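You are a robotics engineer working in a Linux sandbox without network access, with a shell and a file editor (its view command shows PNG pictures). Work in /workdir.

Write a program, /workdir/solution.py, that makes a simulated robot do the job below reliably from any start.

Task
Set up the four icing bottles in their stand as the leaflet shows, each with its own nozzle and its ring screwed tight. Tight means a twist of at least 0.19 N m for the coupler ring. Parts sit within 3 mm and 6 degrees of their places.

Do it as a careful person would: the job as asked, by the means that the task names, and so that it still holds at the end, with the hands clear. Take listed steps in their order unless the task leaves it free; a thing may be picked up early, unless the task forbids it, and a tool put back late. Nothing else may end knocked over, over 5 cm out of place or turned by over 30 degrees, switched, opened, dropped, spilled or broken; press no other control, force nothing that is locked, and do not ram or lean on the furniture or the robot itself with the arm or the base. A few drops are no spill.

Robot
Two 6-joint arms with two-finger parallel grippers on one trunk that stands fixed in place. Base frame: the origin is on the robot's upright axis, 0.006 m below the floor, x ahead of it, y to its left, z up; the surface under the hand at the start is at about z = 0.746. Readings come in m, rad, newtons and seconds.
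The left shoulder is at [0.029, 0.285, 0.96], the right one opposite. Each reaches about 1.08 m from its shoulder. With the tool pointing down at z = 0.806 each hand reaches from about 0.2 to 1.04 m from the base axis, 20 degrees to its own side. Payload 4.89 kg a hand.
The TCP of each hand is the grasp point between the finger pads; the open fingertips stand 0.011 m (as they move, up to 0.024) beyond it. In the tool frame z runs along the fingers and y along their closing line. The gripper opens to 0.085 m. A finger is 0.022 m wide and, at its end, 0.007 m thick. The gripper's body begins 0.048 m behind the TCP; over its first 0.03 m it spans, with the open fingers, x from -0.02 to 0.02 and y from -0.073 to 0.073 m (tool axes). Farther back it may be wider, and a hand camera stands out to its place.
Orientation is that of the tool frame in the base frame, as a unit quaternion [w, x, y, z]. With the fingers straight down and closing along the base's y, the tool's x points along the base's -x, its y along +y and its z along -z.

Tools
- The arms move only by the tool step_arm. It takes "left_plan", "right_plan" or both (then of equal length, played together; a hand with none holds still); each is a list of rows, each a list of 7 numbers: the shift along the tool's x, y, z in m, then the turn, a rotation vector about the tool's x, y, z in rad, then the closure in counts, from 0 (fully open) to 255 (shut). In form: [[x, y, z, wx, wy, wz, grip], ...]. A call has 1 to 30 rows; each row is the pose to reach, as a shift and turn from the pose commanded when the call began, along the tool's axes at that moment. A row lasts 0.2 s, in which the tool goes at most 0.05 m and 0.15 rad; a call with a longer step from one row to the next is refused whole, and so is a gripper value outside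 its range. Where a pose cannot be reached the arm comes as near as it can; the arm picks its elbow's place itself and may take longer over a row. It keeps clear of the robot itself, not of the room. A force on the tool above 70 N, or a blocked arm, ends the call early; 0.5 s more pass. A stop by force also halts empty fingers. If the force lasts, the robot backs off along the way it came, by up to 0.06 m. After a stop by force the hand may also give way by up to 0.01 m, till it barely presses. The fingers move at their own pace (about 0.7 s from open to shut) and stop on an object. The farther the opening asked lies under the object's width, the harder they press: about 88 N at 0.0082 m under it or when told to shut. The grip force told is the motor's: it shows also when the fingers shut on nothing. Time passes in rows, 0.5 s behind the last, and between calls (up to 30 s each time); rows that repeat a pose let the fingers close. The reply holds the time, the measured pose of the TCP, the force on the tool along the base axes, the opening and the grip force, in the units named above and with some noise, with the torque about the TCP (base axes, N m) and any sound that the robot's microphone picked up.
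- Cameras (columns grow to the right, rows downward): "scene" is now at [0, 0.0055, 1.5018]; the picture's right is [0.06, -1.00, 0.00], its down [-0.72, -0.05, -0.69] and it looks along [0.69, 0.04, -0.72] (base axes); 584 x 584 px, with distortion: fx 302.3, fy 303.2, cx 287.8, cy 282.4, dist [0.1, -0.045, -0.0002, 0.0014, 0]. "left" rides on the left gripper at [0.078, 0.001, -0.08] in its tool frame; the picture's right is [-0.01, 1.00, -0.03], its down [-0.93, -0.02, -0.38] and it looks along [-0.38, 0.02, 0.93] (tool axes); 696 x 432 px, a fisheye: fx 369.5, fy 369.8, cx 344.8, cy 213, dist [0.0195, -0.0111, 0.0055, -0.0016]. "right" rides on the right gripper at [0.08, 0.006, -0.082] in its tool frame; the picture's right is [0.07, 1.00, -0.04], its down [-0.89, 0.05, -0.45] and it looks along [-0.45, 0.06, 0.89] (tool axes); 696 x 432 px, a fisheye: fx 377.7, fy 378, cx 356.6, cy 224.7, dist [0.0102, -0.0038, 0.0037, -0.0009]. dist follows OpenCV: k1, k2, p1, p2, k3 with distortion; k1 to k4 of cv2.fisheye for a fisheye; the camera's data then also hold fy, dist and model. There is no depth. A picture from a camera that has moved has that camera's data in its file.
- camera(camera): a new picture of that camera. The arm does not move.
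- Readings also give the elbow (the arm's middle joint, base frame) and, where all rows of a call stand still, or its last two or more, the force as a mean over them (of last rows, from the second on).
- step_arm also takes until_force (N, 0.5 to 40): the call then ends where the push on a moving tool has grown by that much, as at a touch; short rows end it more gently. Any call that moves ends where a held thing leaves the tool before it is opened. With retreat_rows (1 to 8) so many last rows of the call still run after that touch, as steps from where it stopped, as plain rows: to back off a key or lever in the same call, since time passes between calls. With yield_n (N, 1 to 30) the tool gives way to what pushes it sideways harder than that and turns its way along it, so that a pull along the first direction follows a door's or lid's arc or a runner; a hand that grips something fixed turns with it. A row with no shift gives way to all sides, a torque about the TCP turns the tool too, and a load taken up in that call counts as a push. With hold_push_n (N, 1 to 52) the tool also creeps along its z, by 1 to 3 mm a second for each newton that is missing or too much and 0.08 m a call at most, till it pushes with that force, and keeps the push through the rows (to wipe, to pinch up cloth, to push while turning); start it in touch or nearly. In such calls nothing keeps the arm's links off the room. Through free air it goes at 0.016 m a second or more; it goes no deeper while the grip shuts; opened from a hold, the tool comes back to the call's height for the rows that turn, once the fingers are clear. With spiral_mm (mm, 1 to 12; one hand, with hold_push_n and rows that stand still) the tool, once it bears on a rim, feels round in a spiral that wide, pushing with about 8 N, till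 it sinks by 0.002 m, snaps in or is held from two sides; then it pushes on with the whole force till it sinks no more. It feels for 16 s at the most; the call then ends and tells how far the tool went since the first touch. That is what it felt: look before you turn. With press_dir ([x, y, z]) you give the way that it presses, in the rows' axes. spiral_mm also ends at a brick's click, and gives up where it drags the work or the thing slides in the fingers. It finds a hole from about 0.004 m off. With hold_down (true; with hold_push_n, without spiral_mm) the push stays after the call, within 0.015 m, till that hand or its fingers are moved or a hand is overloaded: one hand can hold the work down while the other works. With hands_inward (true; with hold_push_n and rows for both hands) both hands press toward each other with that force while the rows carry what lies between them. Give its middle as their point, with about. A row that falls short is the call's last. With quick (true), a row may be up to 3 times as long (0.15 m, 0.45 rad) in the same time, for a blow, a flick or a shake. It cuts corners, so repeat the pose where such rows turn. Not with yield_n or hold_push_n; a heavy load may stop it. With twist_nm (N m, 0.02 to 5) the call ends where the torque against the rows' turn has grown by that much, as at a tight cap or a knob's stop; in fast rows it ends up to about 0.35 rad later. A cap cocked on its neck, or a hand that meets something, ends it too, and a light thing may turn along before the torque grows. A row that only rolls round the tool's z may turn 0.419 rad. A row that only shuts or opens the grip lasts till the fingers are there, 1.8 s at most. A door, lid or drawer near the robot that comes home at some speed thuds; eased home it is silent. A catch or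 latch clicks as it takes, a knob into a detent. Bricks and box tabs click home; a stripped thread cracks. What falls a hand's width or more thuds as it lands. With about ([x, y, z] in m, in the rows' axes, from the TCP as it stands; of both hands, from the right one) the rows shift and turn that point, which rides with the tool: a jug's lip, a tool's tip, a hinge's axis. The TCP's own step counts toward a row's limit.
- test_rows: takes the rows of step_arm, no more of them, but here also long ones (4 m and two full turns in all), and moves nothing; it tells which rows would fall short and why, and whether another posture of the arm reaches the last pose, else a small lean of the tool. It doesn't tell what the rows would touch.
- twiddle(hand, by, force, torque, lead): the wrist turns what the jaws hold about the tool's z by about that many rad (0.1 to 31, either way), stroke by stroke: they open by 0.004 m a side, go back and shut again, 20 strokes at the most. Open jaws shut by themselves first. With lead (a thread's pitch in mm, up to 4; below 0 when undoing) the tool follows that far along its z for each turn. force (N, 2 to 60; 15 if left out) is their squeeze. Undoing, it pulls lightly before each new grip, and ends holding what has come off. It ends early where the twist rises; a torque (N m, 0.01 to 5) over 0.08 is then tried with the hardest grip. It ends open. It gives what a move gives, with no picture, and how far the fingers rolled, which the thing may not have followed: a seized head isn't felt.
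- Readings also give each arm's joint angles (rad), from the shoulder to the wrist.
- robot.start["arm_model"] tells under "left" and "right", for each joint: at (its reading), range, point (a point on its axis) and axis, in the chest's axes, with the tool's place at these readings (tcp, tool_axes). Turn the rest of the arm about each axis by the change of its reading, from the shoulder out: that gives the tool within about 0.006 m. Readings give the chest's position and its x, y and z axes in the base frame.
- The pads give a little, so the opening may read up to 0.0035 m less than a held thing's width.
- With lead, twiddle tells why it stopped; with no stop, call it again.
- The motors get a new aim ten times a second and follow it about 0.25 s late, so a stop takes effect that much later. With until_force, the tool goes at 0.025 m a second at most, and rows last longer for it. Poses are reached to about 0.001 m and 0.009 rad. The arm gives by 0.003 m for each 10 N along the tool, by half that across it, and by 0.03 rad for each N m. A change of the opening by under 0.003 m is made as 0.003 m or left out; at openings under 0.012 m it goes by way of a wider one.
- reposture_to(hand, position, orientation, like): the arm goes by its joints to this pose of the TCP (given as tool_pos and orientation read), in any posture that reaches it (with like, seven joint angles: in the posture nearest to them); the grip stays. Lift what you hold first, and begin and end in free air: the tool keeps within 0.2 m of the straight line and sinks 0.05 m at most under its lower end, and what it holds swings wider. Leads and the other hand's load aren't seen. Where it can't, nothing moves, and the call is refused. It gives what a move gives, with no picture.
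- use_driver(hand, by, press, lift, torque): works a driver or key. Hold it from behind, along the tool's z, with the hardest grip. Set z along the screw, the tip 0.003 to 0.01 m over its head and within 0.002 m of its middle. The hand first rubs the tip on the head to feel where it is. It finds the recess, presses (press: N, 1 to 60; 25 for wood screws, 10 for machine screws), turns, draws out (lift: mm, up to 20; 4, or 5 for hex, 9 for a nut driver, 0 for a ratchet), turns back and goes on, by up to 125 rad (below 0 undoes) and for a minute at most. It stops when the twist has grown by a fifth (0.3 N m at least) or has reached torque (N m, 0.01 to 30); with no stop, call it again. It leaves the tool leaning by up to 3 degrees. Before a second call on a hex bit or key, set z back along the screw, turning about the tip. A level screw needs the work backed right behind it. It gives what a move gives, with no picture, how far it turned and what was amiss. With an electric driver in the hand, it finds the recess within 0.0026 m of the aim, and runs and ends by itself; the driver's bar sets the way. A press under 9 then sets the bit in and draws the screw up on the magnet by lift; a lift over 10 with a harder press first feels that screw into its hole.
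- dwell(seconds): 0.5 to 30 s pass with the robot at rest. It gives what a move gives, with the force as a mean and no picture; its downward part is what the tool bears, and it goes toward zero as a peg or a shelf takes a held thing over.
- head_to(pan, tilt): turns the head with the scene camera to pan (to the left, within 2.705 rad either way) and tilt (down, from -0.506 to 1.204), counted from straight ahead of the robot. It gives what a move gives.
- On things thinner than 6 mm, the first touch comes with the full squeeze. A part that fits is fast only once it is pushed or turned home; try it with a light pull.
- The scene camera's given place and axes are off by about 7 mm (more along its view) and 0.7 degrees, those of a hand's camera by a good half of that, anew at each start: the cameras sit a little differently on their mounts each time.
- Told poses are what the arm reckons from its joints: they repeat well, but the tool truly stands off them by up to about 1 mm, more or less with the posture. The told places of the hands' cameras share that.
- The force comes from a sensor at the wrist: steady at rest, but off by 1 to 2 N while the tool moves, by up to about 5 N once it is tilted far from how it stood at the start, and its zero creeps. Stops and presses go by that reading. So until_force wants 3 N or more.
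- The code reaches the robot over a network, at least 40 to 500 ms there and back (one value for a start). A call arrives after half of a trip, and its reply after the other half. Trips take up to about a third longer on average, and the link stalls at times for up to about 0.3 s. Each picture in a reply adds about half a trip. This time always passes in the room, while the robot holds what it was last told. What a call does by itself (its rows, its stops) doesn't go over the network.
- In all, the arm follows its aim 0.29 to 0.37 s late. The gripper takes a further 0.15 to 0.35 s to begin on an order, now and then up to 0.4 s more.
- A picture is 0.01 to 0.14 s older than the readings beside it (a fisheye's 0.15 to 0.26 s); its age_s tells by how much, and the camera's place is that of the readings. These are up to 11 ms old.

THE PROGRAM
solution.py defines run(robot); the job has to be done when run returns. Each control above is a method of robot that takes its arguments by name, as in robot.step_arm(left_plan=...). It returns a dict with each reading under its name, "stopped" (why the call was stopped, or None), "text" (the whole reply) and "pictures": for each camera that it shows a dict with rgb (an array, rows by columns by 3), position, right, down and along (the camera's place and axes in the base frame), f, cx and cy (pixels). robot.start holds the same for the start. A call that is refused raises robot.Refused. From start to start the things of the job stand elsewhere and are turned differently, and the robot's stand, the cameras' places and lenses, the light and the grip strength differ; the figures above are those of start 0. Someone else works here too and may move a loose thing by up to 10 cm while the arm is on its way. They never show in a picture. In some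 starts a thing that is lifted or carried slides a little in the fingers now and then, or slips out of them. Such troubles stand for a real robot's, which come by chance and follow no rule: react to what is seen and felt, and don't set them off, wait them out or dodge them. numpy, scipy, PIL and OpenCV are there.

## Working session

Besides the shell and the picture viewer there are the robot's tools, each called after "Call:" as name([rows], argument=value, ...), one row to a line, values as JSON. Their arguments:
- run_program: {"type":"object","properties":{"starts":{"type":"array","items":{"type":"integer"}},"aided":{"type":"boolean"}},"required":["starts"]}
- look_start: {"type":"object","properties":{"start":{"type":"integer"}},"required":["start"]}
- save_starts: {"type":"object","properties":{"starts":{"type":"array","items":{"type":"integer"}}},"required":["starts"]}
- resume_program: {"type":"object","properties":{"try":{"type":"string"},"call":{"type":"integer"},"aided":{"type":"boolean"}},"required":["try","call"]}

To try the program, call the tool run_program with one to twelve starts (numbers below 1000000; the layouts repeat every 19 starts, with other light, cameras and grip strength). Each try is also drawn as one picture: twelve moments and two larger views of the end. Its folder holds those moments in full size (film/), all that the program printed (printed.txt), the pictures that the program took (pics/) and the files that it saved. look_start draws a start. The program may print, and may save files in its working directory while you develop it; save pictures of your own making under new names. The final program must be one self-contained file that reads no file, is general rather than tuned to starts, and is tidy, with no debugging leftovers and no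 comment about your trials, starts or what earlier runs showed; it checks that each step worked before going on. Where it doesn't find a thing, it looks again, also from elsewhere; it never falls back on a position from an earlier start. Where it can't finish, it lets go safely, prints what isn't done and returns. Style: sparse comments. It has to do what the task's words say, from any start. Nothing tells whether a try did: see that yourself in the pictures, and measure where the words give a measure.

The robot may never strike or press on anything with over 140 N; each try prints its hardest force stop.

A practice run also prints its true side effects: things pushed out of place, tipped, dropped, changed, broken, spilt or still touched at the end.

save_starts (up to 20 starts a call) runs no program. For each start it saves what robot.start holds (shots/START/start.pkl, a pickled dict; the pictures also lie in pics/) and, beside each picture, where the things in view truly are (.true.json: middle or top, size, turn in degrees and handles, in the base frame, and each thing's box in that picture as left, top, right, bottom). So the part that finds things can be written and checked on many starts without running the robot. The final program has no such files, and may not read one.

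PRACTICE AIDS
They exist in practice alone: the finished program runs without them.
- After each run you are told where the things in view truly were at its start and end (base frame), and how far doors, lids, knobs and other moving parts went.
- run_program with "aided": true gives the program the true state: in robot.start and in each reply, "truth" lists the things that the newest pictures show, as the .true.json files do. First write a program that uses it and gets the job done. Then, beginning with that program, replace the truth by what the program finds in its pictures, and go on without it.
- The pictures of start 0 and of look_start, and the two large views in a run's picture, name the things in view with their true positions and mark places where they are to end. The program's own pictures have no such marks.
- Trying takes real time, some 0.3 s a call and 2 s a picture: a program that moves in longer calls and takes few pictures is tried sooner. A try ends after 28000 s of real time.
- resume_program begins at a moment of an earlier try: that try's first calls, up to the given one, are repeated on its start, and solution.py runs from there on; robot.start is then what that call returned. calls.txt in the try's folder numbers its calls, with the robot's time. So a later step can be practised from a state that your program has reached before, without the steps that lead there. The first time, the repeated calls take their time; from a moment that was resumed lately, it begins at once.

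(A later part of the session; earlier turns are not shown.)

Call:
run_program(starts=[118,120,121,122,123,124,125,126,127,129,130,131], aided=true)

```text
start 118: the program ran to its end; ended at 1221 s after 389 calls; force stops 0; side effects: none; picture: runs/020_start118/film.png
truly, at the start (base frame, m): bottle stand middle [0.662, 0.19, 0.761], turned 6.0 degrees; blue icing bottle middle [0.624, 0.428, 0.805], turned 100.0 degrees; green icing bottle middle [0.525, 0.39, 0.801], turned 7.0 degrees; pink icing bottle middle [0.845, 0.495, 0.805], turned 141.0 degrees; yellow icing bottle middle [0.777, 0.583, 0.805], turned 102.0 degrees; round icing nozzle middle [0.943, -0.164, 0.753], turned 32.0 degrees; star icing nozzle middle [0.737, -0.052, 0.775], turned -4.0 degrees; petal icing nozzle middle [0.856, -0.246, 0.777], turned 176.0 degrees; drop icing nozzle middle [0.878, -0.137, 0.773], turned 120.0 degrees; coupler ring middle [0.625, -0.102, 0.756], turned 6.0 degrees; coupler ring middle [0.785, -0.144, 0.763], turned -51.0 degrees; coupler ring middle [0.703, -0.13, 0.763], turned -137.0 degrees; coupler ring middle [0.661, -0.227, 0.749], turned -35.0 degrees; nozzle pan middle [0.832, -0.129, 0.753], turned -62.0 degrees; bottle pan middle [0.724, 0.511, 0.748], turned -73.0 degrees
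truly, at the end (base frame, m): bottle stand middle [0.662, 0.19, 0.761], turned 6.0 degrees; blue icing bottle middle [0.556, 0.191, 0.813], turned 93.0 degrees; green icing bottle middle [0.625, 0.198, 0.813], turned 3.0 degrees; pink icing bottle middle [0.695, 0.206, 0.813], turned 93.0 degrees; yellow icing bottle middle [0.765, 0.214, 0.813], turned -177.0 degrees; round icing nozzle middle [0.556, 0.191, 0.884], turned 91.0 degrees; star icing nozzle middle [0.625, 0.198, 0.883], turned 14.0 degrees; petal icing nozzle middle [0.696, 0.206, 0.885], turned -143.0 degrees; drop icing nozzle middle [0.764, 0.214, 0.881], turned 126.0 degrees; coupler ring middle [0.625, 0.198, 0.859], turned -12.0 degrees; coupler ring middle [0.695, 0.206, 0.859], turned -31.0 degrees; coupler ring middle [0.556, 0.191, 0.859], turned -110.0 degrees; coupler ring middle [0.765, 0.214, 0.859], turned -5.0 degrees; bottle pan middle [0.724, 0.511, 0.748], turned -73.0 degrees
All four bottles are set up.

start 120: the program ran to its end; ended at 1243 s after 381 calls; force stops 0; side effects: none; picture: runs/020_start120/film.png
truly, at the start (base frame, m): bottle stand middle [0.634, -0.04, 0.751], turned -54.0 degrees; blue icing bottle middle [0.627, 0.369, 0.795], turned 162.0 degrees; green icing bottle middle [0.829, 0.206, 0.795], turned 156.0 degrees; pink icing bottle middle [0.842, 0.28, 0.795], turned 68.0 degrees; yellow icing bottle middle [0.512, 0.208, 0.791], turned 60.0 degrees; round icing nozzle middle [0.772, -0.343, 0.766], turned -31.0 degrees; star icing nozzle middle [0.718, -0.317, 0.765], turned -61.0 degrees; petal icing nozzle middle [0.777, -0.412, 0.757], turned -112.0 degrees; drop icing nozzle middle [0.735, -0.445, 0.763], turned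 103.0 degrees; coupler ring middle [0.482, -0.269, 0.739], turned 142.0 degrees; coupler ring middle [0.533, -0.453, 0.748], turned 71.0 degrees; coupler ring middle [0.588, -0.425, 0.753], turned -142.0 degrees; coupler ring middle [0.591, -0.324, 0.753], turned 127.0 degrees; nozzle pan middle [0.673, -0.382, 0.742], turned -100.0 degrees; bottle pan middle [0.73, 0.286, 0.738], turned -96.0 degrees
truly, at the end (base frame, m): bottle stand middle [0.634, -0.04, 0.751], turned -54.0 degrees; blue icing bottle middle [0.583, 0.052, 0.803], turned 123.0 degrees; green icing bottle middle [0.624, -0.004, 0.803], turned 33.0 degrees; pink icing bottle middle [0.666, -0.061, 0.803], turned 33.0 degrees; yellow icing bottle middle [0.707, -0.117, 0.803], turned 33.0 degrees; round icing nozzle middle [0.583, 0.052, 0.874], turned 6.0 degrees; star icing nozzle middle [0.624, -0.004, 0.873], turned -38.0 degrees; petal icing nozzle middle [0.666, -0.061, 0.875], turned -89.0 degrees; drop icing nozzle middle [0.707, -0.117, 0.871], turned 126.0 degrees; coupler ring middle [0.583, 0.052, 0.849], turned 173.0 degrees; coupler ring middle [0.624, -0.004, 0.849], turned 106.0 degrees; coupler ring middle [0.707, -0.117, 0.849], turned -115.0 degrees; coupler ring middle [0.666, -0.061, 0.849], turned 135.0 degrees; sprinkles jar middle [0.568, -0.779, 0.765], turned -61.0 degrees; nozzle pan middle [0.673, -0.382, 0.742], turned -100.0 degrees; bottle pan middle [0.73, 0.286, 0.738], turned -96.0 degrees
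All four bottles are set up.

start 121: the program ran to its end; ended at 1342 s after 401 calls; force stops 0; side effects: none; picture: runs/020_start121/film.png
truly, at the start (base frame, m): bottle stand middle [0.619, 0.081, 0.761], turned 8.0 degrees; blue icing bottle middle [0.848, 0.3, 0.805], turned -102.0 degrees; green icing bottle middle [0.577, 0.485, 0.801], turned -8.0 degrees; pink icing bottle middle [0.738, 0.375, 0.805], turned -139.0 degrees; yellow icing bottle middle [0.438, 0.329, 0.801], turned 66.0 degrees; round icing nozzle middle [0.679, -0.15, 0.776], turned -151.0 degrees; star icing nozzle middle [0.8, -0.201, 0.765], turned 99.0 degrees; petal icing nozzle middle [0.762, -0.114, 0.75], turned 161.0 degrees; drop icing nozzle middle [0.663, -0.347, 0.763], turned 96.0 degrees; coupler ring middle [0.476, -0.118, 0.749], turned 138.0 degrees; coupler ring middle [0.477, -0.212, 0.749], turned -100.0 degrees; coupler ring middle [0.553, -0.189, 0.763], turned 87.0 degrees; coupler ring middle [0.536, -0.315, 0.761], turned -176.0 degrees; nozzle pan middle [0.661, -0.261, 0.752], turned -96.0 degrees
truly, at the end (base frame, m): bottle stand middle [0.619, 0.081, 0.761], turned 8.0 degrees; blue icing bottle middle [0.513, 0.079, 0.813], turned -175.0 degrees; green icing bottle middle [0.583, 0.089, 0.813], turned -85.0 degrees; pink icing bottle middle [0.652, 0.099, 0.813], turned -175.0 degrees; yellow icing bottle middle [0.721, 0.109, 0.813], turned 5.0 degrees; round icing nozzle middle [0.513, 0.079, 0.884], turned -161.0 degrees; star icing nozzle middle [0.583, 0.089, 0.883], turned 92.0 degrees; petal icing nozzle middle [0.652, 0.1, 0.885], turned 44.0 degrees; drop icing nozzle middle [0.721, 0.109, 0.881],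 turned 117.0 degrees; coupler ring middle [0.721, 0.109, 0.859], turned 163.0 degrees; coupler ring middle [0.652, 0.099, 0.859], turned -79.0 degrees; coupler ring middle [0.583, 0.089, 0.859], turned 93.0 degrees; coupler ring middle [0.513, 0.079, 0.859], turned 179.0 degrees; sprinkles jar middle [0.464, -0.714, 0.775], turned -90.0 degrees; label feeder middle [0.601, -0.727, 0.778], turned -91.0 degrees; sugar pearl jar middle [0.502, -0.847, 0.775], turned -145.0 degrees
Trying again: the red nozzle slipped out of the fingers.
Trying again: the red nozzle slipped out of the fingers.
All four bottles are set up.

start 122: the program ran to its end; ended at 1226 s after 368 calls; force stops 0; side effects: none; picture: runs/020_start122/film.png
truly, at the start (base frame, m): bottle stand middle [0.575, 0.07, 0.768], turned -69.0 degrees; blue icing bottle middle [0.813, 0.369, 0.812], turned 164.0 degrees; green icing bottle middle [0.485, 0.282, 0.808], turned -74.0 degrees; pink icing bottle middle [0.677, 0.364, 0.812], turned -16.0 degrees; yellow icing bottle middle [0.593, 0.408, 0.812], turned -130.0 degrees; round icing nozzle middle [0.812, -0.091, 0.769], turned 99.0 degrees; star icing nozzle middle [0.806, -0.329, 0.761], turned -170.0 degrees; petal icing nozzle middle [0.739, -0.11, 0.77], turned 176.0 degrees; drop icing nozzle middle [0.807, -0.258, 0.78], turned 5.0 degrees; coupler ring middle [0.711, -0.315, 0.77], turned -85.0 degrees; coupler ring middle [0.598, -0.295, 0.756], turned 175.0 degrees; coupler ring middle [0.621, -0.223, 0.77], turned -97.0 degrees; coupler ring middle [0.672, -0.175, 0.77], turned -112.0 degrees; nozzle pan middle [0.778, -0.249, 0.76], turned -77.0 degrees; sprinkles jar middle [0.784, -0.697, 0.783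], turned -65.0 degrees; bottle pan middle [0.678, 0.409, 0.755], turned -79.0 degrees
truly, at the end (base frame, m): bottle stand middle [0.575, 0.07, 0.768], turned -69.0 degrees; blue icing bottle middle [0.549, 0.173, 0.82], turned 108.0 degrees; green icing bottle middle [0.574, 0.108, 0.82], turned -72.0 degrees; pink icing bottle middle [0.599, 0.042, 0.82], turned -72.0 degrees; yellow icing bottle middle [0.625, -0.023, 0.82], turned -162.0 degrees; round icing nozzle middle [0.549, 0.173, 0.891], turned 108.0 degrees; star icing nozzle middle [0.575, 0.108, 0.89], turned 148.0 degrees; petal icing nozzle middle [0.6, 0.043, 0.892], turned -176.0 degrees; drop icing nozzle middle [0.624, -0.022, 0.888], turned 17.0 degrees; coupler ring middle [0.599, 0.042, 0.867], turned -59.0 degrees; coupler ring middle [0.625, -0.023, 0.867], turned -163.0 degrees; coupler ring middle [0.549, 0.173, 0.867], turned -60.0 degrees; coupler ring middle [0.574, 0.108, 0.867], turned -90.0 degrees; bottle pan middle [0.678, 0.409, 0.755], turned -79.0 degrees
All four bottles are set up.

start 123: the program ran to its end; ended at 1202 s after 361 calls; force stops 0; side effects: none; picture: runs/020_start123/film.png
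truly, at the start (base frame, m): bottle stand middle [0.626, -0.101, 0.763], turned 32.0 degrees; blue icing bottle middle [0.759, 0.32, 0.807], turned -22.0 degrees; green icing bottle middle [0.607, 0.352, 0.807], turned -176.0 degrees; pink icing bottle middle [0.866, 0.267, 0.807], turned -171.0 degrees; yellow icing bottle middle [0.523, 0.221, 0.803], turned 148.0 degrees; round icing nozzle middle [0.706, -0.508, 0.768], turned -32.0 degrees; star icing nozzle middle [0.72, -0.396, 0.777], turned -154.0 degrees; petal icing nozzle middle [0.745, -0.431, 0.76], turned 86.0 degrees; drop icing nozzle middle [0.719, -0.263, 0.753], turned -19.0 degrees; coupler ring middle [0.597, -0.37, 0.765], turned -80.0 degrees; coupler ring middle [0.457, -0.297, 0.751], turned -26.0 degrees; coupler ring middle [0.5, -0.478, 0.755], turned -23.0 degrees; coupler ring middle [0.485, -0.39, 0.765], turned 37.0 degrees; nozzle pan middle [0.631, -0.401, 0.754], turned -97.0 degrees; sprinkles jar middle [0.519, -0.823, 0.777], turned -65.0 degrees
truly, at the end (base frame, m): bottle stand middle [0.626, -0.101, 0.763], turned 32.0 degrees; blue icing bottle middle [0.53, -0.145, 0.815], turned -61.0 degrees; green icing bottle middle [0.59, -0.108, 0.815], turned -62.0 degrees; pink icing bottle middle [0.649, -0.071, 0.815], turned -62.0 degrees; yellow icing bottle middle [0.709, -0.035, 0.815], turned 118.0 degrees; round icing nozzle middle [0.53, -0.145, 0.886], turned 9.0 degrees; star icing nozzle middle [0.59, -0.108, 0.885], turned -128.0 degrees; petal icing nozzle middle [0.65, -0.071, 0.887], turned 58.0 degrees; drop icing nozzle middle [0.709, -0.034, 0.883], turned -92.0 degrees; coupler ring middle [0.649, -0.071, 0.861], turned -27.0 degrees; coupler ring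 middle [0.709, -0.035, 0.861], turned -4.0 degrees; coupler ring middle [0.59, -0.108, 0.861], turned -42.0 degrees; coupler ring middle [0.53, -0.145, 0.861], turned 35.0 degrees; nozzle pan middle [0.631, -0.401, 0.754], turned -97.0 degrees; sprinkles jar middle [0.519, -0.823, 0.777], turned -65.0 degrees; bottle pan middle [0.729, 0.285, 0.75], turned -84.0 degrees
All four bottles are set up.

start 124: the program ran to its end; ended at 1284 s after 387 calls; force stops 0; side effects: none; picture: runs/020_start124/film.png
truly, at the start (base frame, m): bottle stand middle [0.687, 0.107, 0.769], turned -9.0 degrees; blue icing bottle middle [0.689, 0.407, 0.813], turned -68.0 degrees; green icing bottle middle [0.871, 0.499, 0.813], turned -67.0 degrees; pink icing bottle middle [0.715, 0.463, 0.813], turned -121.0 degrees; yellow icing bottle middle [0.543, 0.298, 0.809], turned 78.0 degrees; round icing nozzle middle [0.896, -0.144, 0.784], turned 156.0 degrees; star icing nozzle middle [0.842, -0.224, 0.783], turned -35.0 degrees; petal icing nozzle middle [0.798, -0.321, 0.762], turned 168.0 degrees; drop icing nozzle middle [0.925, -0.188, 0.771], turned 157.0 degrees; coupler ring middle [0.725, -0.24, 0.771], turned -13.0 degrees; coupler ring middle [0.694, -0.14, 0.771], turned -88.0 degrees; coupler ring middle [0.655, -0.229, 0.771], turned -115.0 degrees; coupler ring middle [0.732, -0.312, 0.761], turned 131.0 degrees; nozzle pan middle [0.81, -0.237, 0.761], turned -93.0 degrees; bottle pan middle [0.751, 0.438, 0.756], turned -86.0 degrees
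truly, at the end (base frame, m): bottle stand middle [0.687, 0.107, 0.769], turned -9.0 degrees; blue icing bottle middle [0.585, 0.136, 0.821], turned -102.0 degrees; green icing bottle middle [0.654, 0.125, 0.821], turned -12.0 degrees; pink icing bottle middle [0.723, 0.115, 0.821], turned -102.0 degrees; yellow icing bottle middle [0.792, 0.105, 0.821], turned 78.0 degrees; round icing nozzle middle [0.585, 0.136, 0.892], turned 176.0 degrees; star icing nozzle middle [0.654, 0.125, 0.891], turned -17.0 degrees; petal icing nozzle middle [0.723, 0.115, 0.893], turned 2.0 degrees; drop icing nozzle middle [0.793, 0.105, 0.889], turned 175.0 degrees; coupler ring middle [0.585, 0.136, 0.868], turned 16.0 degrees; coupler ring middle [0.723, 0.115, 0.868], turned -81.0 degrees; coupler ring middle [0.654, 0.125, 0.868], turned -97.0 degrees; coupler ring middle [0.792, 0.105, 0.868], turned -166.0 degrees; bottle pan middle [0.751, 0.438, 0.756], turned -86.0 degrees
Trying again: the silver nozzle is no longer where it was.
All four bottles are set up.

start 125: the program ran to its end; ended at 1377 s after 413 calls; force stops 0; side effects: none; picture: runs/020_start125/film.png
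truly, at the start (base frame, m): bottle stand middle [0.594, -0.031, 0.755], turned 143.0 degrees; blue icing bottle middle [0.736, 0.192, 0.799], turned 105.0 degrees; green icing bottle middle [0.669, 0.256, 0.799], turned -141.0 degrees; pink icing bottle middle [0.534, 0.214, 0.799], turned 55.0 degrees; yellow icing bottle middle [0.611, 0.289, 0.799], turned -138.0 degrees; round icing nozzle middle [0.793, -0.232, 0.756], turned -71.0 degrees; star icing nozzle middle [0.67, -0.266, 0.769], turned -163.0 degrees; petal icing nozzle middle [0.783, -0.458, 0.753], turned -10.0 degrees; drop icing nozzle middle [0.832, -0.421, 0.749], turned -91.0 degrees; coupler ring middle [0.497, -0.272, 0.743], turned -143.0 degrees; coupler ring middle [0.601, -0.433, 0.753], turned -145.0 degrees; coupler ring middle [0.591, -0.261, 0.757], turned 34.0 degrees; coupler ring middle [0.509, -0.405, 0.743], turned -7.0 degrees; nozzle pan middle [0.704, -0.37, 0.747], turned -96.0 degrees; bottle pan middle [0.651, 0.22, 0.742], turned -95.0 degrees
truly, at the end (base frame, m): bottle stand middle [0.594, -0.031, 0.755], turned 143.0 degrees; blue icing bottle middle [0.671, -0.104, 0.807], turned 50.0 degrees; green icing bottle middle [0.614, -0.062, 0.807], turned -130.0 degrees; pink icing bottle middle [0.558, -0.021, 0.807], turned 50.0 degrees; yellow icing bottle middle [0.502, 0.021, 0.807], turned -130.0 degrees; round icing nozzle middle [0.671, -0.104, 0.878], turned -56.0 degrees; star icing nozzle middle [0.615, -0.063, 0.877], turned 168.0 degrees; petal icing nozzle middle [0.558, -0.021, 0.879], turned -101.0 degrees; drop icing nozzle middle [0.502, 0.021, 0.875], turned -51.0 degrees; coupler ring middle [0.614, -0.062, 0.853], turned -128.0 degrees;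 coupler ring middle [0.502, 0.021, 0.853], turned -87.0 degrees; coupler ring middle [0.671, -0.104, 0.853], turned 94.0 degrees; coupler ring middle [0.558, -0.021, 0.853], turned 39.0 degrees; bottle pan middle [0.651, 0.22, 0.742], turned -95.0 degrees; sprinkles jar middle [0.596, -0.783, 0.77], turned -68.0 degrees; nozzle pan middle [0.704, -0.37, 0.747], turned -96.0 degrees
Trying again: the black nozzle does not go into its place.
Trying again: the red nozzle lies badly in the fingers.
All four bottles are set up.

start 126: the program ran to its end; ended at 1215 s after 354 calls; force stops 0; side effects: none; picture: runs/020_start126/film.png
truly, at the start (base frame, m): bottle stand middle [0.651, 0.037, 0.767], turned 23.0 degrees; blue icing bottle middle [0.864, 0.298, 0.811], turned -3.0 degrees; green icing bottle middle [0.812, 0.417, 0.811], turned 114.0 degrees; pink icing bottle middle [0.698, 0.357, 0.811], turned 149.0 degrees; yellow icing bottle middle [0.531, 0.398, 0.807], turned -179.0 degrees; round icing nozzle middle [0.879, -0.19, 0.772], turned -122.0 degrees; star icing nozzle middle [0.759, -0.165, 0.781], turned -176.0 degrees; petal icing nozzle middle [0.641, -0.166, 0.783], turned -139.0 degrees; drop icing nozzle middle [0.824, -0.268, 0.779], turned -82.0 degrees; coupler ring middle [0.686, -0.359, 0.759], turned -116.0 degrees; coupler ring middle [0.626, -0.34, 0.759], turned 172.0 degrees; coupler ring middle [0.558, -0.263, 0.755], turned -110.0 degrees; coupler ring middle [0.538, -0.325, 0.755], turned 88.0 degrees; nozzle pan middle [0.745, -0.27, 0.758], turned -95.0 degrees; bottle pan middle [0.766, 0.333, 0.754], turned -74.0 degrees
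truly, at the end (base frame, m): bottle stand middle [0.651, 0.037, 0.767], turned 23.0 degrees; blue icing bottle middle [0.549, 0.007, 0.819], turned -70.0 degrees; green icing bottle middle [0.614, 0.035, 0.819], turned -160.0 degrees; pink icing bottle middle [0.678, 0.063, 0.819], turned 110.0 degrees; yellow icing bottle middle [0.742, 0.09, 0.819], turned 110.0 degrees; round icing nozzle middle [0.549, 0.007, 0.89], turned -99.0 degrees; star icing nozzle middle [0.614, 0.035, 0.889], turned -166.0 degrees; petal icing nozzle middle [0.678, 0.063, 0.891], turned -124.0 degrees; drop icing nozzle middle [0.743, 0.09, 0.887], turned -67.0 degrees; coupler ring middle [0.549, 0.007, 0.865], turned -86.0 degrees; coupler ring middle [0.678, 0.063, 0.865], turned -150.0 degrees; coupler ring middle [0.614, 0.035, 0.865], turned -77.0 degrees; coupler ring middle [0.742, 0.09, 0.865], turned 119.0 degrees; sprinkles jar middle [0.608, -0.734, 0.781], turned -124.0 degrees; bottle pan middle [0.766, 0.333, 0.754], turned -74.0 degrees
All four bottles are set up.

start 127: the program ran to its end; ended at 1223 s after 391 calls; force stops 0; side effects: none; picture: runs/020_start127/film.png
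truly, at the start (base frame, m): bottle stand middle [0.558, 0.073, 0.76], turned 2.0 degrees; blue icing bottle middle [0.685, 0.267, 0.804], turned -66.0 degrees; green icing bottle middle [0.616, 0.405, 0.804], turned -57.0 degrees; pink icing bottle middle [0.769, 0.358, 0.804], turned -113.0 degrees; yellow icing bottle middle [0.615, 0.27, 0.804], turned -56.0 degrees; round icing nozzle middle [0.782, -0.375, 0.752], turned 175.0 degrees; star icing nozzle middle [0.733, -0.235, 0.774], turned -116.0 degrees; petal icing nozzle middle [0.843, -0.334, 0.766], turned -74.0 degrees; drop icing nozzle middle [0.824, -0.182, 0.754], turned 103.0 degrees; coupler ring middle [0.619, -0.224, 0.762], turned 88.0 degrees; coupler ring middle [0.522, -0.334, 0.748], turned -43.0 degrees; coupler ring middle [0.568, -0.228, 0.762], turned 91.0 degrees; coupler ring middle [0.621, -0.392, 0.752], turned 172.0 degrees; bottle pan middle [0.671, 0.353, 0.747], turned -89.0 degrees; nozzle pan middle [0.713, -0.295, 0.752], turned -82.0 degrees; leaflet middle [0.989, 0.005, 0.873], turned -88.0 degrees
truly, at the end (base frame, m): bottle stand middle [0.558, 0.073, 0.76], turned 2.0 degrees; blue icing bottle middle [0.453, 0.082, 0.812], turned -91.0 degrees; green icing bottle middle [0.523, 0.084, 0.812], turned -1.0 degrees; pink icing bottle middle [0.593, 0.087, 0.812], turned -91.0 degrees; yellow icing bottle middle [0.663, 0.089, 0.812], turned -91.0 degrees; round icing nozzle middle [0.453, 0.082, 0.883], turned 15.0 degrees; star icing nozzle middle [0.523, 0.084, 0.882], turned -93.0 degrees; petal icing nozzle middle [0.593, 0.087, 0.884], turned 3.0 degrees; drop icing nozzle middle [0.663, 0.09, 0.88], turned 121.0 degrees; coupler ring middle [0.523,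 0.084, 0.859], turned 117.0 degrees; coupler ring middle [0.593, 0.087, 0.859], turned -10.0 degrees; coupler ring middle [0.453, 0.082, 0.859], turned 128.0 degrees; coupler ring middle [0.663, 0.089, 0.859], turned -154.0 degrees; bottle pan middle [0.671, 0.353, 0.747], turned -89.0 degrees; candle box middle [0.537, -0.901, 0.761], turned -70.0 degrees
Trying again: the black nozzle slipped out of the fingers.
All four bottles are set up.

start 129: the program ran to its end; ended at 1156 s after 351 calls; force stops 0; side effects: none; picture: runs/020_start129/film.png
truly, at the start (base frame, m): bottle stand middle [0.724, 0.056, 0.766], turned -177.0 degrees; blue icing bottle middle [0.787, 0.466, 0.81], turned 147.0 degrees; green icing bottle middle [0.844, 0.35, 0.81], turned -106.0 degrees; pink icing bottle middle [0.638, 0.358, 0.81], turned 130.0 degrees; yellow icing bottle middle [0.701, 0.335, 0.81], turned 127.0 degrees; round icing nozzle middle [0.958, -0.205, 0.771], turned -78.0 degrees; star icing nozzle middle [0.936, -0.151, 0.77], turned 33.0 degrees; petal icing nozzle middle [0.858, -0.096, 0.755], turned -11.0 degrees; drop icing nozzle middle [0.966, -0.308, 0.768], turned -13.0 degrees; coupler ring middle [0.612, -0.172, 0.754], turned 15.0 degrees; coupler ring middle [0.677, -0.232, 0.768], turned -48.0 degrees; coupler ring middle [0.725, -0.2, 0.768], turned -28.0 degrees; coupler ring middle [0.673, -0.347, 0.768], turned -54.0 degrees; nozzle pan middle [0.821, -0.238, 0.758], turned -87.0 degrees
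truly, at the end (base frame, m): bottle stand middle [0.724, 0.056, 0.766], turned -177.0 degrees; blue icing bottle middle [0.83, 0.048, 0.818], turned 89.0 degrees; green icing bottle middle [0.76, 0.045, 0.818], turned -90.0 degrees; pink icing bottle middle [0.69, 0.041, 0.818], turned 179.0 degrees; yellow icing bottle middle [0.62, 0.037, 0.818], turned 89.0 degrees; round icing nozzle middle [0.83, 0.049, 0.889], turned -61.0 degrees; star icing nozzle middle [0.76, 0.044, 0.888], turned 43.0 degrees; petal icing nozzle middle [0.69, 0.041, 0.89], turned 13.0 degrees; drop icing nozzle middle [0.62, 0.038, 0.886], turned 17.0 degrees; coupler ring middle [0.62, 0.037, 0.864], turned 17.0 degrees; coupler ring middle [0.83, 0.048, 0.864], turned -33.0 degrees; coupler ring middle [0.69, 0.041, 0.864], turned -19.0 degrees; coupler ring middle [0.76, 0.045, 0.864], turned -24.0 degrees; sprinkles jar middle [0.728, -0.679, 0.781], turned -103.0 degrees; bottle pan middle [0.75, 0.41, 0.753], turned -76.0 degrees
All four bottles are set up.

start 130: the program ran to its end; ended at 920 s after 280 calls; force stops 0; side effects: none; picture: runs/020_start130/film.png
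truly, at the start (base frame, m): bottle stand middle [0.575, -0.053, 0.761], turned 29.0 degrees; blue icing bottle middle [0.766, 0.258, 0.805], turned -13.0 degrees; green icing bottle middle [0.608, 0.396, 0.805], turned 0.0 degrees; pink icing bottle middle [0.617, 0.317, 0.805], turned 10.0 degrees; yellow icing bottle middle [0.719, 0.418, 0.805], turned 17.0 degrees; round icing nozzle middle [0.836, -0.374, 0.766], turned 70.0 degrees; star icing nozzle middle [0.684, -0.257, 0.775], turned 38.0 degrees; petal icing nozzle middle [0.829, -0.263, 0.767], turned 29.0 degrees; drop icing nozzle middle [0.751, -0.42, 0.763], turned -163.0 degrees; coupler ring middle [0.492, -0.313, 0.749], turned -164.0 degrees; coupler ring middle [0.542, -0.268, 0.763], turned -52.0 degrees; coupler ring middle [0.577, -0.448, 0.763], turned -8.0 degrees; coupler ring middle [0.674, -0.441, 0.76], turned -97.0 degrees; nozzle pan middle [0.712, -0.33, 0.753], turned -82.0 degrees
truly, at the end (base frame, m): bottle stand middle [0.575, -0.053, 0.761], turned 29.0 degrees; blue icing bottle middle [0.476, -0.093, 0.813], turned -62.0 degrees; green icing bottle middle [0.538, -0.058, 0.813], turned -59.0 degrees; pink icing bottle middle [0.687, 0.267, 0.771], turned 55.0 degrees; yellow icing bottle middle [0.719, 0.418, 0.805], turned 17.0 degrees; round icing nozzle middle [0.836, -0.374, 0.766], turned 70.0 degrees; star icing nozzle middle [0.684, -0.257, 0.775], turned 38.0 degrees; petal icing nozzle middle [0.829, -0.263, 0.767], turned 29.0 degrees; drop icing nozzle middle [0.751, -0.42, 0.763], turned -163.0 degrees; coupler ring middle [0.492, -0.313, 0.749], turned -164.0 degrees; coupler ring middle [0.542, -0.268, 0.763], turned -52.0 degrees; coupler ring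 middle [0.577, -0.448, 0.763], turned -8.0 degrees; coupler ring middle [0.674, -0.441, 0.76], turned -97.0 degrees; sprinkles jar middle [0.563, -0.733, 0.776], turned -89.0 degrees; bottle pan middle [0.73, 0.34, 0.748], turned -106.0 degrees; candle box middle [0.471, -0.901, 0.781], turned 2.0 degrees
Trying again: the green bottle is no longer where it was.
Trying again: the pink bottle slipped out of the fingers.
Trying again: neither hand can get at the pink bottle.
Trying again: neither hand can get at the pink bottle.
Trying again: neither hand can get at the pink bottle.
Trying again: neither hand can get at the pink bottle.
Trying again: neither hand can get at the pink bottle.
Trying again: neither hand can get at the pink bottle.
Trying again: neither hand can get at the pink bottle.
Trying again: neither hand can get at the pink bottle.
Trying again: neither hand can get at the pink bottle.
Trying again: neither hand can get at the pink bottle.
Trying again: neither hand can get at the pink bottle.
Stopping: all tries with the pink bottle have failed.
Not done: the pink bottle is not in its place; the yellow bottle is not in its place; the silver nozzle is not in its place; the gold nozzle is not in its place; the black nozzle is not in its place; the red nozzle is not in its place; the ring of the blue bottle is not tight; the ring of the green bottle is not tight; the ring of the pink bottle is not tight; the ring of the yellow bottle is not tight.

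start 131: the program ran to its end; ended at 1362 s after 439 calls; force stops 0; side effects: none; picture: runs/020_start131/film.png
truly, at the start (base frame, m): bottle stand middle [0.51, 0.166, 0.764], turned 9.0 degrees; blue icing bottle middle [0.545, 0.49, 0.808], turned -71.0 degrees; green icing bottle middle [0.744, 0.326, 0.808], turned -37.0 degrees; pink icing bottle middle [0.625, 0.356, 0.808], turned 11.0 degrees; yellow icing bottle middle [0.327, 0.354, 0.804], turned -33.0 degrees; round icing nozzle middle [0.788, -0.265, 0.769], turned -48.0 degrees; star icing nozzle middle [0.789, -0.16, 0.757], turned -97.0 degrees; petal icing nozzle middle [0.631, -0.091, 0.766], turned 52.0 degrees; drop icing nozzle middle [0.674, -0.206, 0.776], turned 131.0 degrees; coupler ring middle [0.55, -0.173, 0.766], turned 155.0 degrees; coupler ring middle [0.608, -0.2, 0.766], turned -69.0 degrees; coupler ring middle [0.502, -0.309, 0.76], turned 106.0 degrees; coupler ring middle [0.612, -0.32, 0.761], turned 29.0 degrees; nozzle pan middle [0.667, -0.218, 0.755], turned -85.0 degrees; bottle pan middle [0.63, 0.393, 0.751], turned -106.0 degrees
truly, at the end (base frame, m): bottle stand middle [0.51, 0.167, 0.764], turned 9.0 degrees; blue icing bottle middle [0.404, 0.164, 0.816], turned -85.0 degrees; green icing bottle middle [0.473, 0.174, 0.816], turned -85.0 degrees; pink icing bottle middle [0.543, 0.185, 0.816], turned 5.0 degrees; yellow icing bottle middle [0.612, 0.195, 0.816], turned 5.0 degrees; round icing nozzle middle [0.404, 0.164, 0.887], turned -6.0 degrees; star icing nozzle middle [0.474, 0.174, 0.886], turned 36.0 degrees; petal icing nozzle middle [0.543, 0.185, 0.888], turned 64.0 degrees; drop icing nozzle middle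 [0.612, 0.195, 0.884], turned 156.0 degrees; coupler ring middle [0.404, 0.164, 0.862], turned -175.0 degrees; coupler ring middle [0.543, 0.185, 0.862], turned -45.0 degrees; coupler ring middle [0.473, 0.174, 0.862], turned 122.0 degrees; coupler ring middle [0.612, 0.195, 0.862], turned 47.0 degrees; sprinkles jar middle [0.558, -0.67, 0.778], turned -85.0 degrees; bottle pan middle [0.63, 0.393, 0.751], turned -106.0 degrees; candle box middle [0.506, -0.807, 0.765], turned -109.0 degrees
All four bottles are set up.
```

```bash
cd /workdir && cp solution.py v/good020.py; sed -n '/PLAN the green/,$p' runs/020_start130/log.txt | cut -c1-220 | head -70
```

```text
[150] PLAN the green bottle True left cost 1.4 beta 15 open 0.055 tilt 0
[153] confirm [ 0.2 -2.2 -0. ] 0.255 0.448
[153] PRINT Trying again: the green bottle is no longer where it was.
[162] survey 4 views 
   the yellow bottle [0.7197 0.4162 0.8053] 0 
   the pink bottle [0.6154 0.3163 0.8051] 0 
   the green bottle [0.6078 0.3965 0.8048] 0
[162] PLAN the green bottle True left cost 1.4 beta 15 open 0.055 tilt 0
[165] confirm [ 0.4531 -0.6643  0.024 ] 0.363 0.787
[167] descended [-0.2644  0.2031  0.2678] None [-0.7  0.   0.3]
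[169] gripped 0.042 18.2 [-1.4 -0.5  0.7]
[173] in hand 0.012 [0.4 1.7 0.1] 0.873
[173] stand [0.4711 0.3665 0.1069] [0.9891]
[176] lowered [-0.4 -0.2 30.1] [-1.2 -1.7 -2.8]
[177] feel stopped in row 3 (left hand): it sank and bears again, or is held from two sides; the commanded pose is now the measured one [ 0.5329 -0.0602  0.8384] , tilt: [-0.005, 0.887]
stopped in row 3 (left hand): it sank and bears again, or is held from two sides; the commanded pose is now the measured one
[178] in hand -0.017 [0.4471 0.8397 0.1198] 0.722
[178] felt [-0.9  0.9  6. ]
[181] stand [-0.0522  0.3274  0.026 ] [0.9065]
[181] seated? 0.900
[181] sits [1.5 1.2 0. ] 1.009
[181] PLAN the pink bottle True left cost 1.0 beta -0 open 0.055 tilt 0
[183] confirm [ 1.1473 -0.3298  0.008 ] 0.215 0.871
[185] descended [-0.1003  0.2852  0.6023] None [-0.5 -0.8  0.5]
[187] gripped 0.042 18.0 [-0.4 -0.6 -0.3]
[189] TEXT stopped in row 5 (left hand): the held thing left the tool; the commanded pose is now the measured one
[190] PRINT Trying again: the pink bottle slipped out of the fingers.
[199] survey 4 views 
   the yellow bottle [0.7207 0.4163 0.8057] 0 
   the pink bottle [0.6862 0.2656 0.7705] 90
[199] PRINT Trying again: neither hand can get at the pink bottle.
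[207] survey 4 views 
   the pink bottle [0.6872 0.2668 0.7695] 90
[207] PRINT Trying again: neither hand can get at the pink bottle.
[215] survey 4 views 
   the pink bottle [0.6871 0.267  0.7696] 89
[215] PRINT Trying again: neither hand can get at the pink bottle.
[223] survey 4 views 
   the pink bottle [0.6872 0.2671 0.7695] 90
[223] PRINT Trying again: neither hand can get at the pink bottle.
[231] survey 4 views 
   the pink bottle [0.6871 0.2671 0.7694] 90
[231] PRINT Trying again: neither hand can get at the pink bottle.
[239] survey 4 views 
   the pink bottle [0.6871 0.267  0.7694] 90
[239] PRINT Trying again: neither hand can get at the pink bottle.
[247] survey 4 views 
   the pink bottle [0.687  0.2671 0.7696] 90
[247] PRINT Trying again: neither hand can get at the pink bottle.
[255] survey 4 views 
   the pink bottle [0.6873 0.267  0.7693] 90
[255] PRINT Trying again: neither hand can get at the pink bottle.
[263] survey 4 views 
   the pink bottle [0.6872 0.2671 0.7694] 90
[263] PRINT Trying again: neither hand can get at the pink bottle.
[271] survey 4 views 
   the pink bottle [0.6871 0.2671 0.7695] 90
[271] PRINT Trying again: neither hand can get at the pink bottle.
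[279] survey 4 views 
   the pink bottle [0.687  0.2672 0.7693] 90
[279] PRINT Trying again: neither hand can get at the pink bottle.
[279] PRINT Stopping: all tries with the pink bottle have failed.
[280] PRINT Not done: the pink bottle is not in its place; the yellow bottle is not in its place; the silver nozzle is not in its place; the gold nozzle is not in its place; the black nozzle is not in its place; the red 
[280] cpu 237 wall 1009
```

```bash
cd /workdir && for s in 121 125 127; do echo == $s; grep -n -B9 -A9 PRINT runs/020_start$s/log.txt | grep -v "All four" | cut -c1-200 | head -62 | grep -v -e stroke -e home; done
```

```text
== 121
91-[163] sits [ 1.7 -3.6 -0.1] 2.444
92-[171] inspect [-1.5 -0.2  0. ] 0.397 0.824
93-[171] neck [-0.8632  0.0301  0.    ] [0.8276] []
94-[171] sits [-0.3583  0.2055  0.131 ] 0.000
95-[171] PLAN the red nozzle True left cost 3.9 beta -30 open 0.036 tilt 0
96-[174] confirm [ 1.3 -1.8  0. ] 0.031 0.724
97-[176] descended [-0.4783 -0.067  -0.2653] None [ 1.1  0.6 -0.3]
98-[178] gripped 0.022 27.0 [1.5 0.7 0.2]
99-[179] TEXT stopped in row 6 (left hand): the held thing left the tool; the commanded pose is now the measured one
100:[180] PRINT Trying again: the red nozzle slipped out of the fingers.
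101-[190] pan [0.1806 0.1629 0.2407] [ 0.1806  0.1629 -0.2433] 0.900
102-[190] survey 4 views 
103-   the white ring [ 0.5353 -0.3143  0.761 ] 30 
104-   the red nozzle [ 0.663  -0.3466  0.7628] 0
105-[190] PLAN the red nozzle True left cost 3.9 beta -30 open 0.036 tilt 0
106-[194] confirm [ 1.  -1.5  0. ] 0.114 0.789
107-[196] descended [-0.2994 -0.1487  0.0005] None [ 1.3  0.6 -0.6]
108-[198] gripped 0.022 26.6 [1.1 0.6 0. ]
109-[200] TEXT heard: thud
110-[200] TEXT stopped in row 7 (left hand): the held thing left the tool; the commanded pose is now the measured one
111:[201] PRINT Trying again: the red nozzle slipped out of the fingers.
112-[211] pan [-0.1011  0.0704 -0.1612] [-0.1011  0.0704 -0.4045] 0.900
113-[211] survey 4 views 
114-   the white ring [ 0.5353 -0.3143  0.7609] 30 
115-   the red nozzle [ 0.6517 -0.348   0.7628] 0
116-[211] PLAN the red nozzle True left cost 3.8 beta -30 open 0.036 tilt 0
117-[215] confirm [ 1.0552 -1.0582  0.0026] 0.053 0.789
118-[217] descended [-0.8145  0.1386  0.1311] None [ 1.   0.7 -0.3]
119-[219] gripped 0.022 27.1 [ 1.2  0.2 -0.6]
120-[222] in hand -0.903 [-2.6 -1.5  1.5] 0.800
--
203-[378] twiddle 16.842 None [0.7217 0.1089 0.8781] [ 0.4  0.  -0.2]
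208-[400] neck [-0.3161 -0.0599 -0.1121] [0.9024 0.5946] [np.True_]
210-[400] sits [ 0.0156  0.1674 -0.9703] 0.973
211-[400] sits [ 0.0156  0.1674 -0.9703] 0.973
213-[401] cpu 126 wall 1575
== 125
89-[170] confirm [ 0.9072  0.447  -0.0096] 0.067 0.753
90-[172] descended [0.5546 0.1078 0.2254] None [-1.  -0.1  0.4]
91-[174] gripped 0.022 22.8 [-1.2 -0.5  0.3]
92-[178] in hand 0.406 [ 0.0019 -0.001  -0.007 ] 0.670
93-[178] neck [ 0.5936 -0.6513 -0.2473] [0.5446] []
94-[181] lowered [-0.  -0.3 11.9] [ 2.9  1.5 -0.8]
95-[182] feel None [ 0.5475 -0.032   0.887 ] , tilt: [-0.108, 1.025]
96-[183] in hand -0.591 [ -0.1 -14.2   0.2] 0.750
97-[183] felt [ 0.8  3.8 10.9]
98:[184] PRINT Trying again: the black nozzle does not go into its place.
99-[195] find stand (array([ 0., -0.,  0.]), array([0.6609, 0.7043, 0.6522])) (array([ 0., -0.,  0.]), array([0.6609, 0.7043, 0.6522]))
100-[202] inspect [-1.8  0.3  0.4] 0.943 0.871
101-[202] neck [-0.9624 -0.227   0.    ] [0.8467] []
102-[202] sits [-0.2102 -0.5238  0.1146] 0.000
103-[202] PLAN the red nozzle True right cost 6.2 beta -90 open 0.036 tilt 101
104-[204] confirm [0.3335 0.0437 0.0001] 0.075 0.724
105-[206] descended [-0.5299  0.2814 -0.2731] None [-0.4 -1.3  0.7]
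106-[208] gripped 0.022 20.1 [-0.5 -1.4  0.4]
107-[212] in hand -3.061 [ 0.  12.2  3. ] 0.814
108-[212] neck [-0.1325  0.2586  0.2572] [0.6327] []
109:[212] PRINT Trying again: the red nozzle lies badly in the fingers.
110-[214] in hand 0.636 [-1.3  1.8 -5.6] 0.806
111-[229] pan [-0.2742 -0.809  -0.3033] [-0.2742 -0.809  -0.1651] 0.928
112-[229] survey 5 views 
113-   the white ring [ 0.5901 -0.2607  0.757 ] 0 
114-   the red nozzle [ 0.4941 -0.1295  0.7448] 100
115-[229] PLAN the red nozzle True right cost 6.0 beta -90 open 0.036 tilt 100
116-[232] confirm [ 0.1037 -0.3774  0.001 ] 0.261 0.732
117-[234] descended [-0.0823 -0.0161 -0.598 ] None [-0.1 -1.1  0.4]
118-[236] gripped 0.022 21.2 [-0.3 -1.2  0.4]
--
196-[390] twiddle 16.842 None [0.5017 0.0208 0.8734] [-0.9  0.2  0.5]
201-[412] neck [-0.4625 -0.2143 -0.0271] [0.8333 0.6216] [np.True_]
203-[412] sits [-0.0786  0.097   0.4203] 1.210
204-[412] sits [-0.0786  0.097   0.4203] 1.210
206-[413] cpu 128 wall 1607
== 127
78-[149] lowered [ 0.0519 -0.6973 -0.192 ] [0.5 0.5 1.1]
79-[152] neck [0.1015 1.0773 0.2338] [0.7436] []
80-[152] seated? 0.855
81-[152] sits [ 0.6976 -0.0992  0.004 ] 0.357
82-[152] PLAN the black nozzle True right cost 3.2 beta -0 open 0.036 tilt 0
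83-[154] confirm [ 0.0916 -0.0875 -0.0099] 0.063 0.724
84-[156] descended [0.5048 0.1279 0.1896] None [0.2 0.3 0.4]
85-[158] gripped 0.022 28.5 [ 0.1 -0.2  0.4]
86-[160] TEXT stopped in row 8 (right hand): the held thing left the tool; the commanded pose is now the measured one
87:[161] PRINT Trying again: the black nozzle slipped out of the fingers.
88-[171] pan [ 0.397  -0.3824 -0.0086] [-3.5 -1.1 -0.3] 0.877
89-[171] survey 4 views 
90-   the white ring [ 0.6195 -0.224   0.7624] 0 
91-   the black nozzle [ 0.7868 -0.2287  0.7759] 0 
92-   the red nozzle [ 0.8239 -0.1813  0.7541] 100
93-[171] PLAN the black nozzle True right cost 3.4 beta -0 open 0.036 tilt 0
94-[173] confirm [ 0.5333  0.1799 -0.0121] 0.148 0.921
95-[175] descended [ 0.8991 -0.8464 -0.1346] None [ 0.2 -0.2  0.4]
96-[177] gripped 0.022 27.9 [ 0.3 -0.3  0.4]
--
191-[368] twiddle 16.842 None [0.6629 0.0891 0.8784] [ 1.6 -0.5 -0.5]
196-[390] neck [ 0.0675  0.276  -0.1094] [0.9231 0.5676] [np.True_]
198-[390] sits [0.1 0.  1.5] 1.139
199-[390] sits [0.1 0.  1.5] 1.139
201-[391] cpu 125 wall 1492
```

```bash
cd /workdir && cat dv.py sh.py tr.py; python3 sh.py runs/020_start125 175-192 | cut -c1-250
```

```text
import pickle,glob
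for f in sorted(glob.glob('/workdir/dev/p[0-9]*_*.py')): exec(open(f).read())
def draw(view,outs,z=2,crop=None,col=(255,0,0)):
    im=cv2.resize(view.rgb,None,fx=z,fy=z,interpolation=cv2.INTER_CUBIC)
    for o in outs:
        P=o[0][o[3]] if isinstance(o,tuple) else o
        for u in view.project(P):
            cv2.circle(im,tuple(np.round(((u+.5)*z-.5)*4).astype(int).tolist()),3,col,-1,cv2.LINE_AA,2)
    if crop is not None:
        c,s=crop; u=((view.project(np.array(c))+.5)*z).astype(int); s=s*z
        im=cv2.copyMakeBorder(im,s,s,s,s,cv2.BORDER_CONSTANT); u=np.clip(u,0,view.size.astype(int)*z-1); im=im[u[1]:u[1]+2*s,u[0]:u[0]+2*s]
    return im[::-1,::-1] if view.fisheye else im
def sheet(ims,n,name='v/a.png'):
    ims=list(ims)
    while len(ims)%n: ims.append(ims[0]*0)
    cv2.imwrite(name,np.vstack([np.hstack(ims[i:i+n]) for i in range(0,len(ims),n)])[...,::-1])
np.set_printoptions(precision=4,suppress=True,linewidth=170)
import json
log=print
log_text=lambda r:None
def truth_of(s):
    th={}
    for c in ['scene','left','right']:
        for t in json.load(open(f'/workdir/shots/{s}/pics/000_{c}.true.json'))['things']: th[(t['name'],tuple(t['centre']))]=t
    return list(th.values())
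def load_rec(d):
    if isinstance(d,int): d=sorted(glob.glob(f'/workdir/runs/*_start{d}'))[-1]
    R=pickle.load(open(d+'/rec.pkl','rb')); R['dir']=d
    for f in sorted(glob.glob(d+'/log??.pkl')): R['log']+=pickle.load(open(f,'rb'))
    return R
def rec_view(R,i,mount=None):
    name,kw,q,tag=R['log'][i]; c=kw['camera']; p=dict(q['pictures'][c]); p['rgb']=cv2.imdecode(p['rgb'],-1)
    class Rb: start=R['start']
    link=Link(Rb)
    for n2,k2,q2,t2 in R['log'][:i]: link.state.update({k:v for k,v in q2.items() if k!='pictures'})
    if c=='scene': return View(p,R['kept'].get('scene_mount',np.zeros(6)))
    link.call=lambda *a,**k: dict(pictures={c:p})
    st=link.state; link.state=dict(R['start']); arm=Arm(link,c); link.state=st
    arm.mount=R['kept']['mounts'][c].copy() if mount is None else mount
    v=arm.picture(); v.truth=q.get('truth'); return v
def rec_views(R,tag,mount=None): return [rec_view(R,i,mount) for i,l in enumerate(R['log']) if l[0]=='camera' and l[3]==tag]
def rec_truth(R):
    th={}
    for l in R['log']:
        for t in l[2].get('truth',[]) or []: th[(t['name'],tuple(np.round(t['centre'],2)) if 'ring' in t['name'] else 0)]=t
    return list(th.values())
def white_of(views,stand):
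    pts=stand.place(grid((-.14,.14),(-.017,-.017),.02))
    return np.median(np.vstack([v.sample(v.project(pts))[v.shows(v.project(pts))] for v in views]),0)
DATA=[2,4,38,39,41]+list(range(43,57))
def data(s): return load_rec(sorted(glob.glob(f'/workdir/runs/0[01][089]_start{s}'))[0])
_RECS={}
def cases_of(*dirs):
    out=[]
    for d in dirs:
        _RECS[d]=load_rec(d)
        for c in pickle.load(open(d+'/cases.pkl','rb')):
            c['dir']=d; c['name']=c['shape']; c['shape']=eval(c['shape']); c['guess']=Pose(*c['guess']); c['fit']=Pose(*c['fit']); out.append(c)
    return out
def case_view(c): return rec_view(_RECS[c['dir']],c['call']-1)
def case_truth(c):
    key='bottle' if c['name'][:4] in ('BOTT','NECK') else 'ring' if c['name']=='RING' else 'nozzle'
    h={'NECK':.06,'CAPP':(c['shape'].height+.11)/2}.get(c['name'][:4],c['shape'].height/2)
    t=min([t for t in c['truth'] if t['name'].endswith(key)],key=lambda t:norm(c['guess'].place(h*UP)-t['centre']))
    return t,h
from dv import *
import sys,re
R=load_rec(sys.argv[1])
for a in sys.argv[2:]:
  lo,hi=(list(map(int,a.split('-')))*2)[:2] if '-' not in a else map(int,a.split('-'))
  for i in range(lo,hi+1):
    n,kw,q,_=R['log'][i-1]
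    side=kw.get('hand') or kw.get('camera') or ('left' if 'left_plan' in kw else 'right')
    k={a:(len(b),np.round(b[-1],3).tolist()) if 'plan' in a else b for a,b in kw.items()}
    if n=='camera' or 'refused' in q: print(i,n,k,q.get('refused','')); continue
    extra=[l for l in q['text'].split('\n') if not re.match(r'(left_|right_|chest|head|t:)',l)]
    print(i,n,k,'t',q['t'],*[q[f'{side}_{x}'] for x in ('tool_pos','force','torque','grip_width','finger_force')],extra)
from dv import *
import sys,re
R=load_rec(sys.argv[1])
for a in sys.argv[3:]:
  lo,hi=(list(map(int,a.split('-')))*2)[:2] if '-' not in a else map(int,a.split('-'))
  for i in range(lo,hi+1):
    n,kw,q,_=R['log'][i-1]
    print(i,n,list(q.get('pictures',{})),[(t['name'].split()[0],t['centre'],t.get('tilt'),t['yaw']) for t in q.get('truth',[]) if re.search(sys.argv[2],t['name'])])
175 step_arm {'right_plan': (6, [0.007, 0.001, -0.03, 0.008, 0.006, -0.007, 199.811])} t 473.4 [0.783, -0.4606, 0.799] [-1.3, -0.7, -0.7] [0.08, -0.16, 0.03] 0.022 22.8 ["right joints allow a turn about the tool's z of: [4.538, -1.396]"]
176 step_arm {'right_plan': (30, [-0.248, 0.249, -0.179, 0.443, -1.127, 0.551, 199.811])} t 480.8 [0.5674, -0.152, 0.918] [1.4, 2.3, -0.5] [-0.23, 0.09, -0.2] 0.022 22.8 ["right joints allow a turn about the tool's z of: [3.665, -2.443]"]
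177 step_arm {'right_plan': (12, [-0.054, 0.094, 0.052, -0.186, -0.3, 0.13, 199.811])} t 484.1 [0.5486, -0.0333, 0.9188] [2.7, 1.1, -1.1] [-0.07, 0.04, 0.11] 0.022 22.7 ["right joints allow a turn about the tool's z of: [3.316, -2.793]"]
178 camera {'camera': 'right'} 
179 step_arm {'right_plan': (3, [0.023, -0.0, 0.006, -0.0, -0.0, -0.0, 199.811]), 'until_force': 5} t 487.0 [0.5483, -0.0334, 0.8948] [2.9, 1.4, -0.8] [-0.08, 0.09, 0.11] 0.0217 20.9 ["right joints allow a turn about the tool's z of: [3.316, -2.793]"
180 step_arm {'right_plan': (3, [0.0, -0.0, -0.0, 0.001, 0.001, 0.001, 199.811]), 'until_force': 5} t 488.6 [0.5482, -0.0343, 0.8945] [2.9, 1.7, -0.7] [-0.11, 0.08, 0.09] 0.0217 20.8 ["right joints allow a turn about the tool's z of: [3.316, -2.793]"
181 step_arm {'right_plan': (9, [0.023, 0.0, 0.007, 0.001, 0.001, 0.001, 199.811]), 'until_force': 4} t 490.3 [0.5484, -0.034, 0.8886] [2.9, 1.5, -0.8] [-0.1, 0.08, 0.1] 0.0217 20.8 ["right joints allow a turn about the tool's z of: [3.316, -2.793]",
182 step_arm {'right_plan': (3, [0.0, 0.0, 0.0, 0.0, 0.0, 0.0, 199.811]), 'hold_push_n': 6, 'spiral_mm': 4, 'press_dir': [0.9645249546179604, -0.0019653875636199136, 0.2639843729673148]} t 507.8 [0.5475, -0.032, 0.887] [2.7, 0.6, 6.0] [0.08, 0.01, 0.
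183 camera {'camera': 'right'} 
184 step_arm {'right_plan': (4, [-0.019, 0.0, -0.005, 0.0, 0.0, 0.0, 199.811])} t 510.3 [0.5475, -0.0315, 0.9041] [2.2, 1.4, -1.1] [-0.06, 0.03, -0.01] 0.0217 21.3 ["right joints allow a turn about the tool's z of: [3.316, -2.793]"]
185 step_arm {'right_plan': (9, [0.163, -0.0, 0.044, 0.0, 0.0, 0.0, 199.811]), 'until_force': 4} t 512.9 [0.5477, -0.0316, 0.879] [3.0, 1.7, -0.9] [-0.1, 0.06, 0.06] 0.0217 21.9 ["right joints allow a turn about the tool's z of: [3.316, -2.793]", "st
186 step_arm {'right_plan': (2, [0.0, 0.0, 0.0, 0.0, 0.0, 0.0, 155.659])} t 514.5 [0.5477, -0.0316, 0.8793] [2.8, 1.4, -0.8] [-0.08, 0.07, 0.08] 0.0333 0.0 ["right joints allow a turn about the tool's z of: [3.316, -2.793]"]
187 step_arm {'right_plan': (9, [0.0, 0.0, -0.06, 0.0, 0.0, 0.0, 155.659])} t 517.3 [0.5136, -0.079, 0.8955] [2.8, 2.0, -0.8] [-0.09, 0.07, 0.04] 0.0333 0.1 ["right joints allow a turn about the tool's z of: [3.316, -2.618]"]
188 step_arm {'right_plan': (17, [-0.079, -0.061, -0.035, -0.078, 1.005, -0.079, 155.659])} t 521.6 [0.5552, -0.1246, 0.9812] [0.4, 0.8, 0.6] [-0.17, 0.09, -0.04] 0.0333 0.1 ["right joints allow a turn about the tool's z of: [3.84, -2.094]"]
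189 step_arm {'right_plan': (2, [0.0, 0.0, 0.0, 0.0, 0.0, 0.0, 0.0])} t 523.8 [0.5553, -0.1246, 0.9812] [0.3, 0.8, 0.4] [-0.17, 0.05, -0.04] 0.0851 0.1 ["right joints allow a turn about the tool's z of: [3.84, -2.094]"]
190 camera {'camera': 'right'} 
191 step_arm {'right_plan': (17, [-0.116, 0.047, 0.014, -0.003, 0.469, -1.594, 0.0])} t 528.6 [0.5719, -0.0015, 1.0018] [-1.4, 1.4, 0.0] [-0.19, -0.18, -0.04] 0.0851 0.0 ["right joints allow a turn about the tool's z of: [5.061, -0.873]"]
192 camera {'camera': 'right'} 
```

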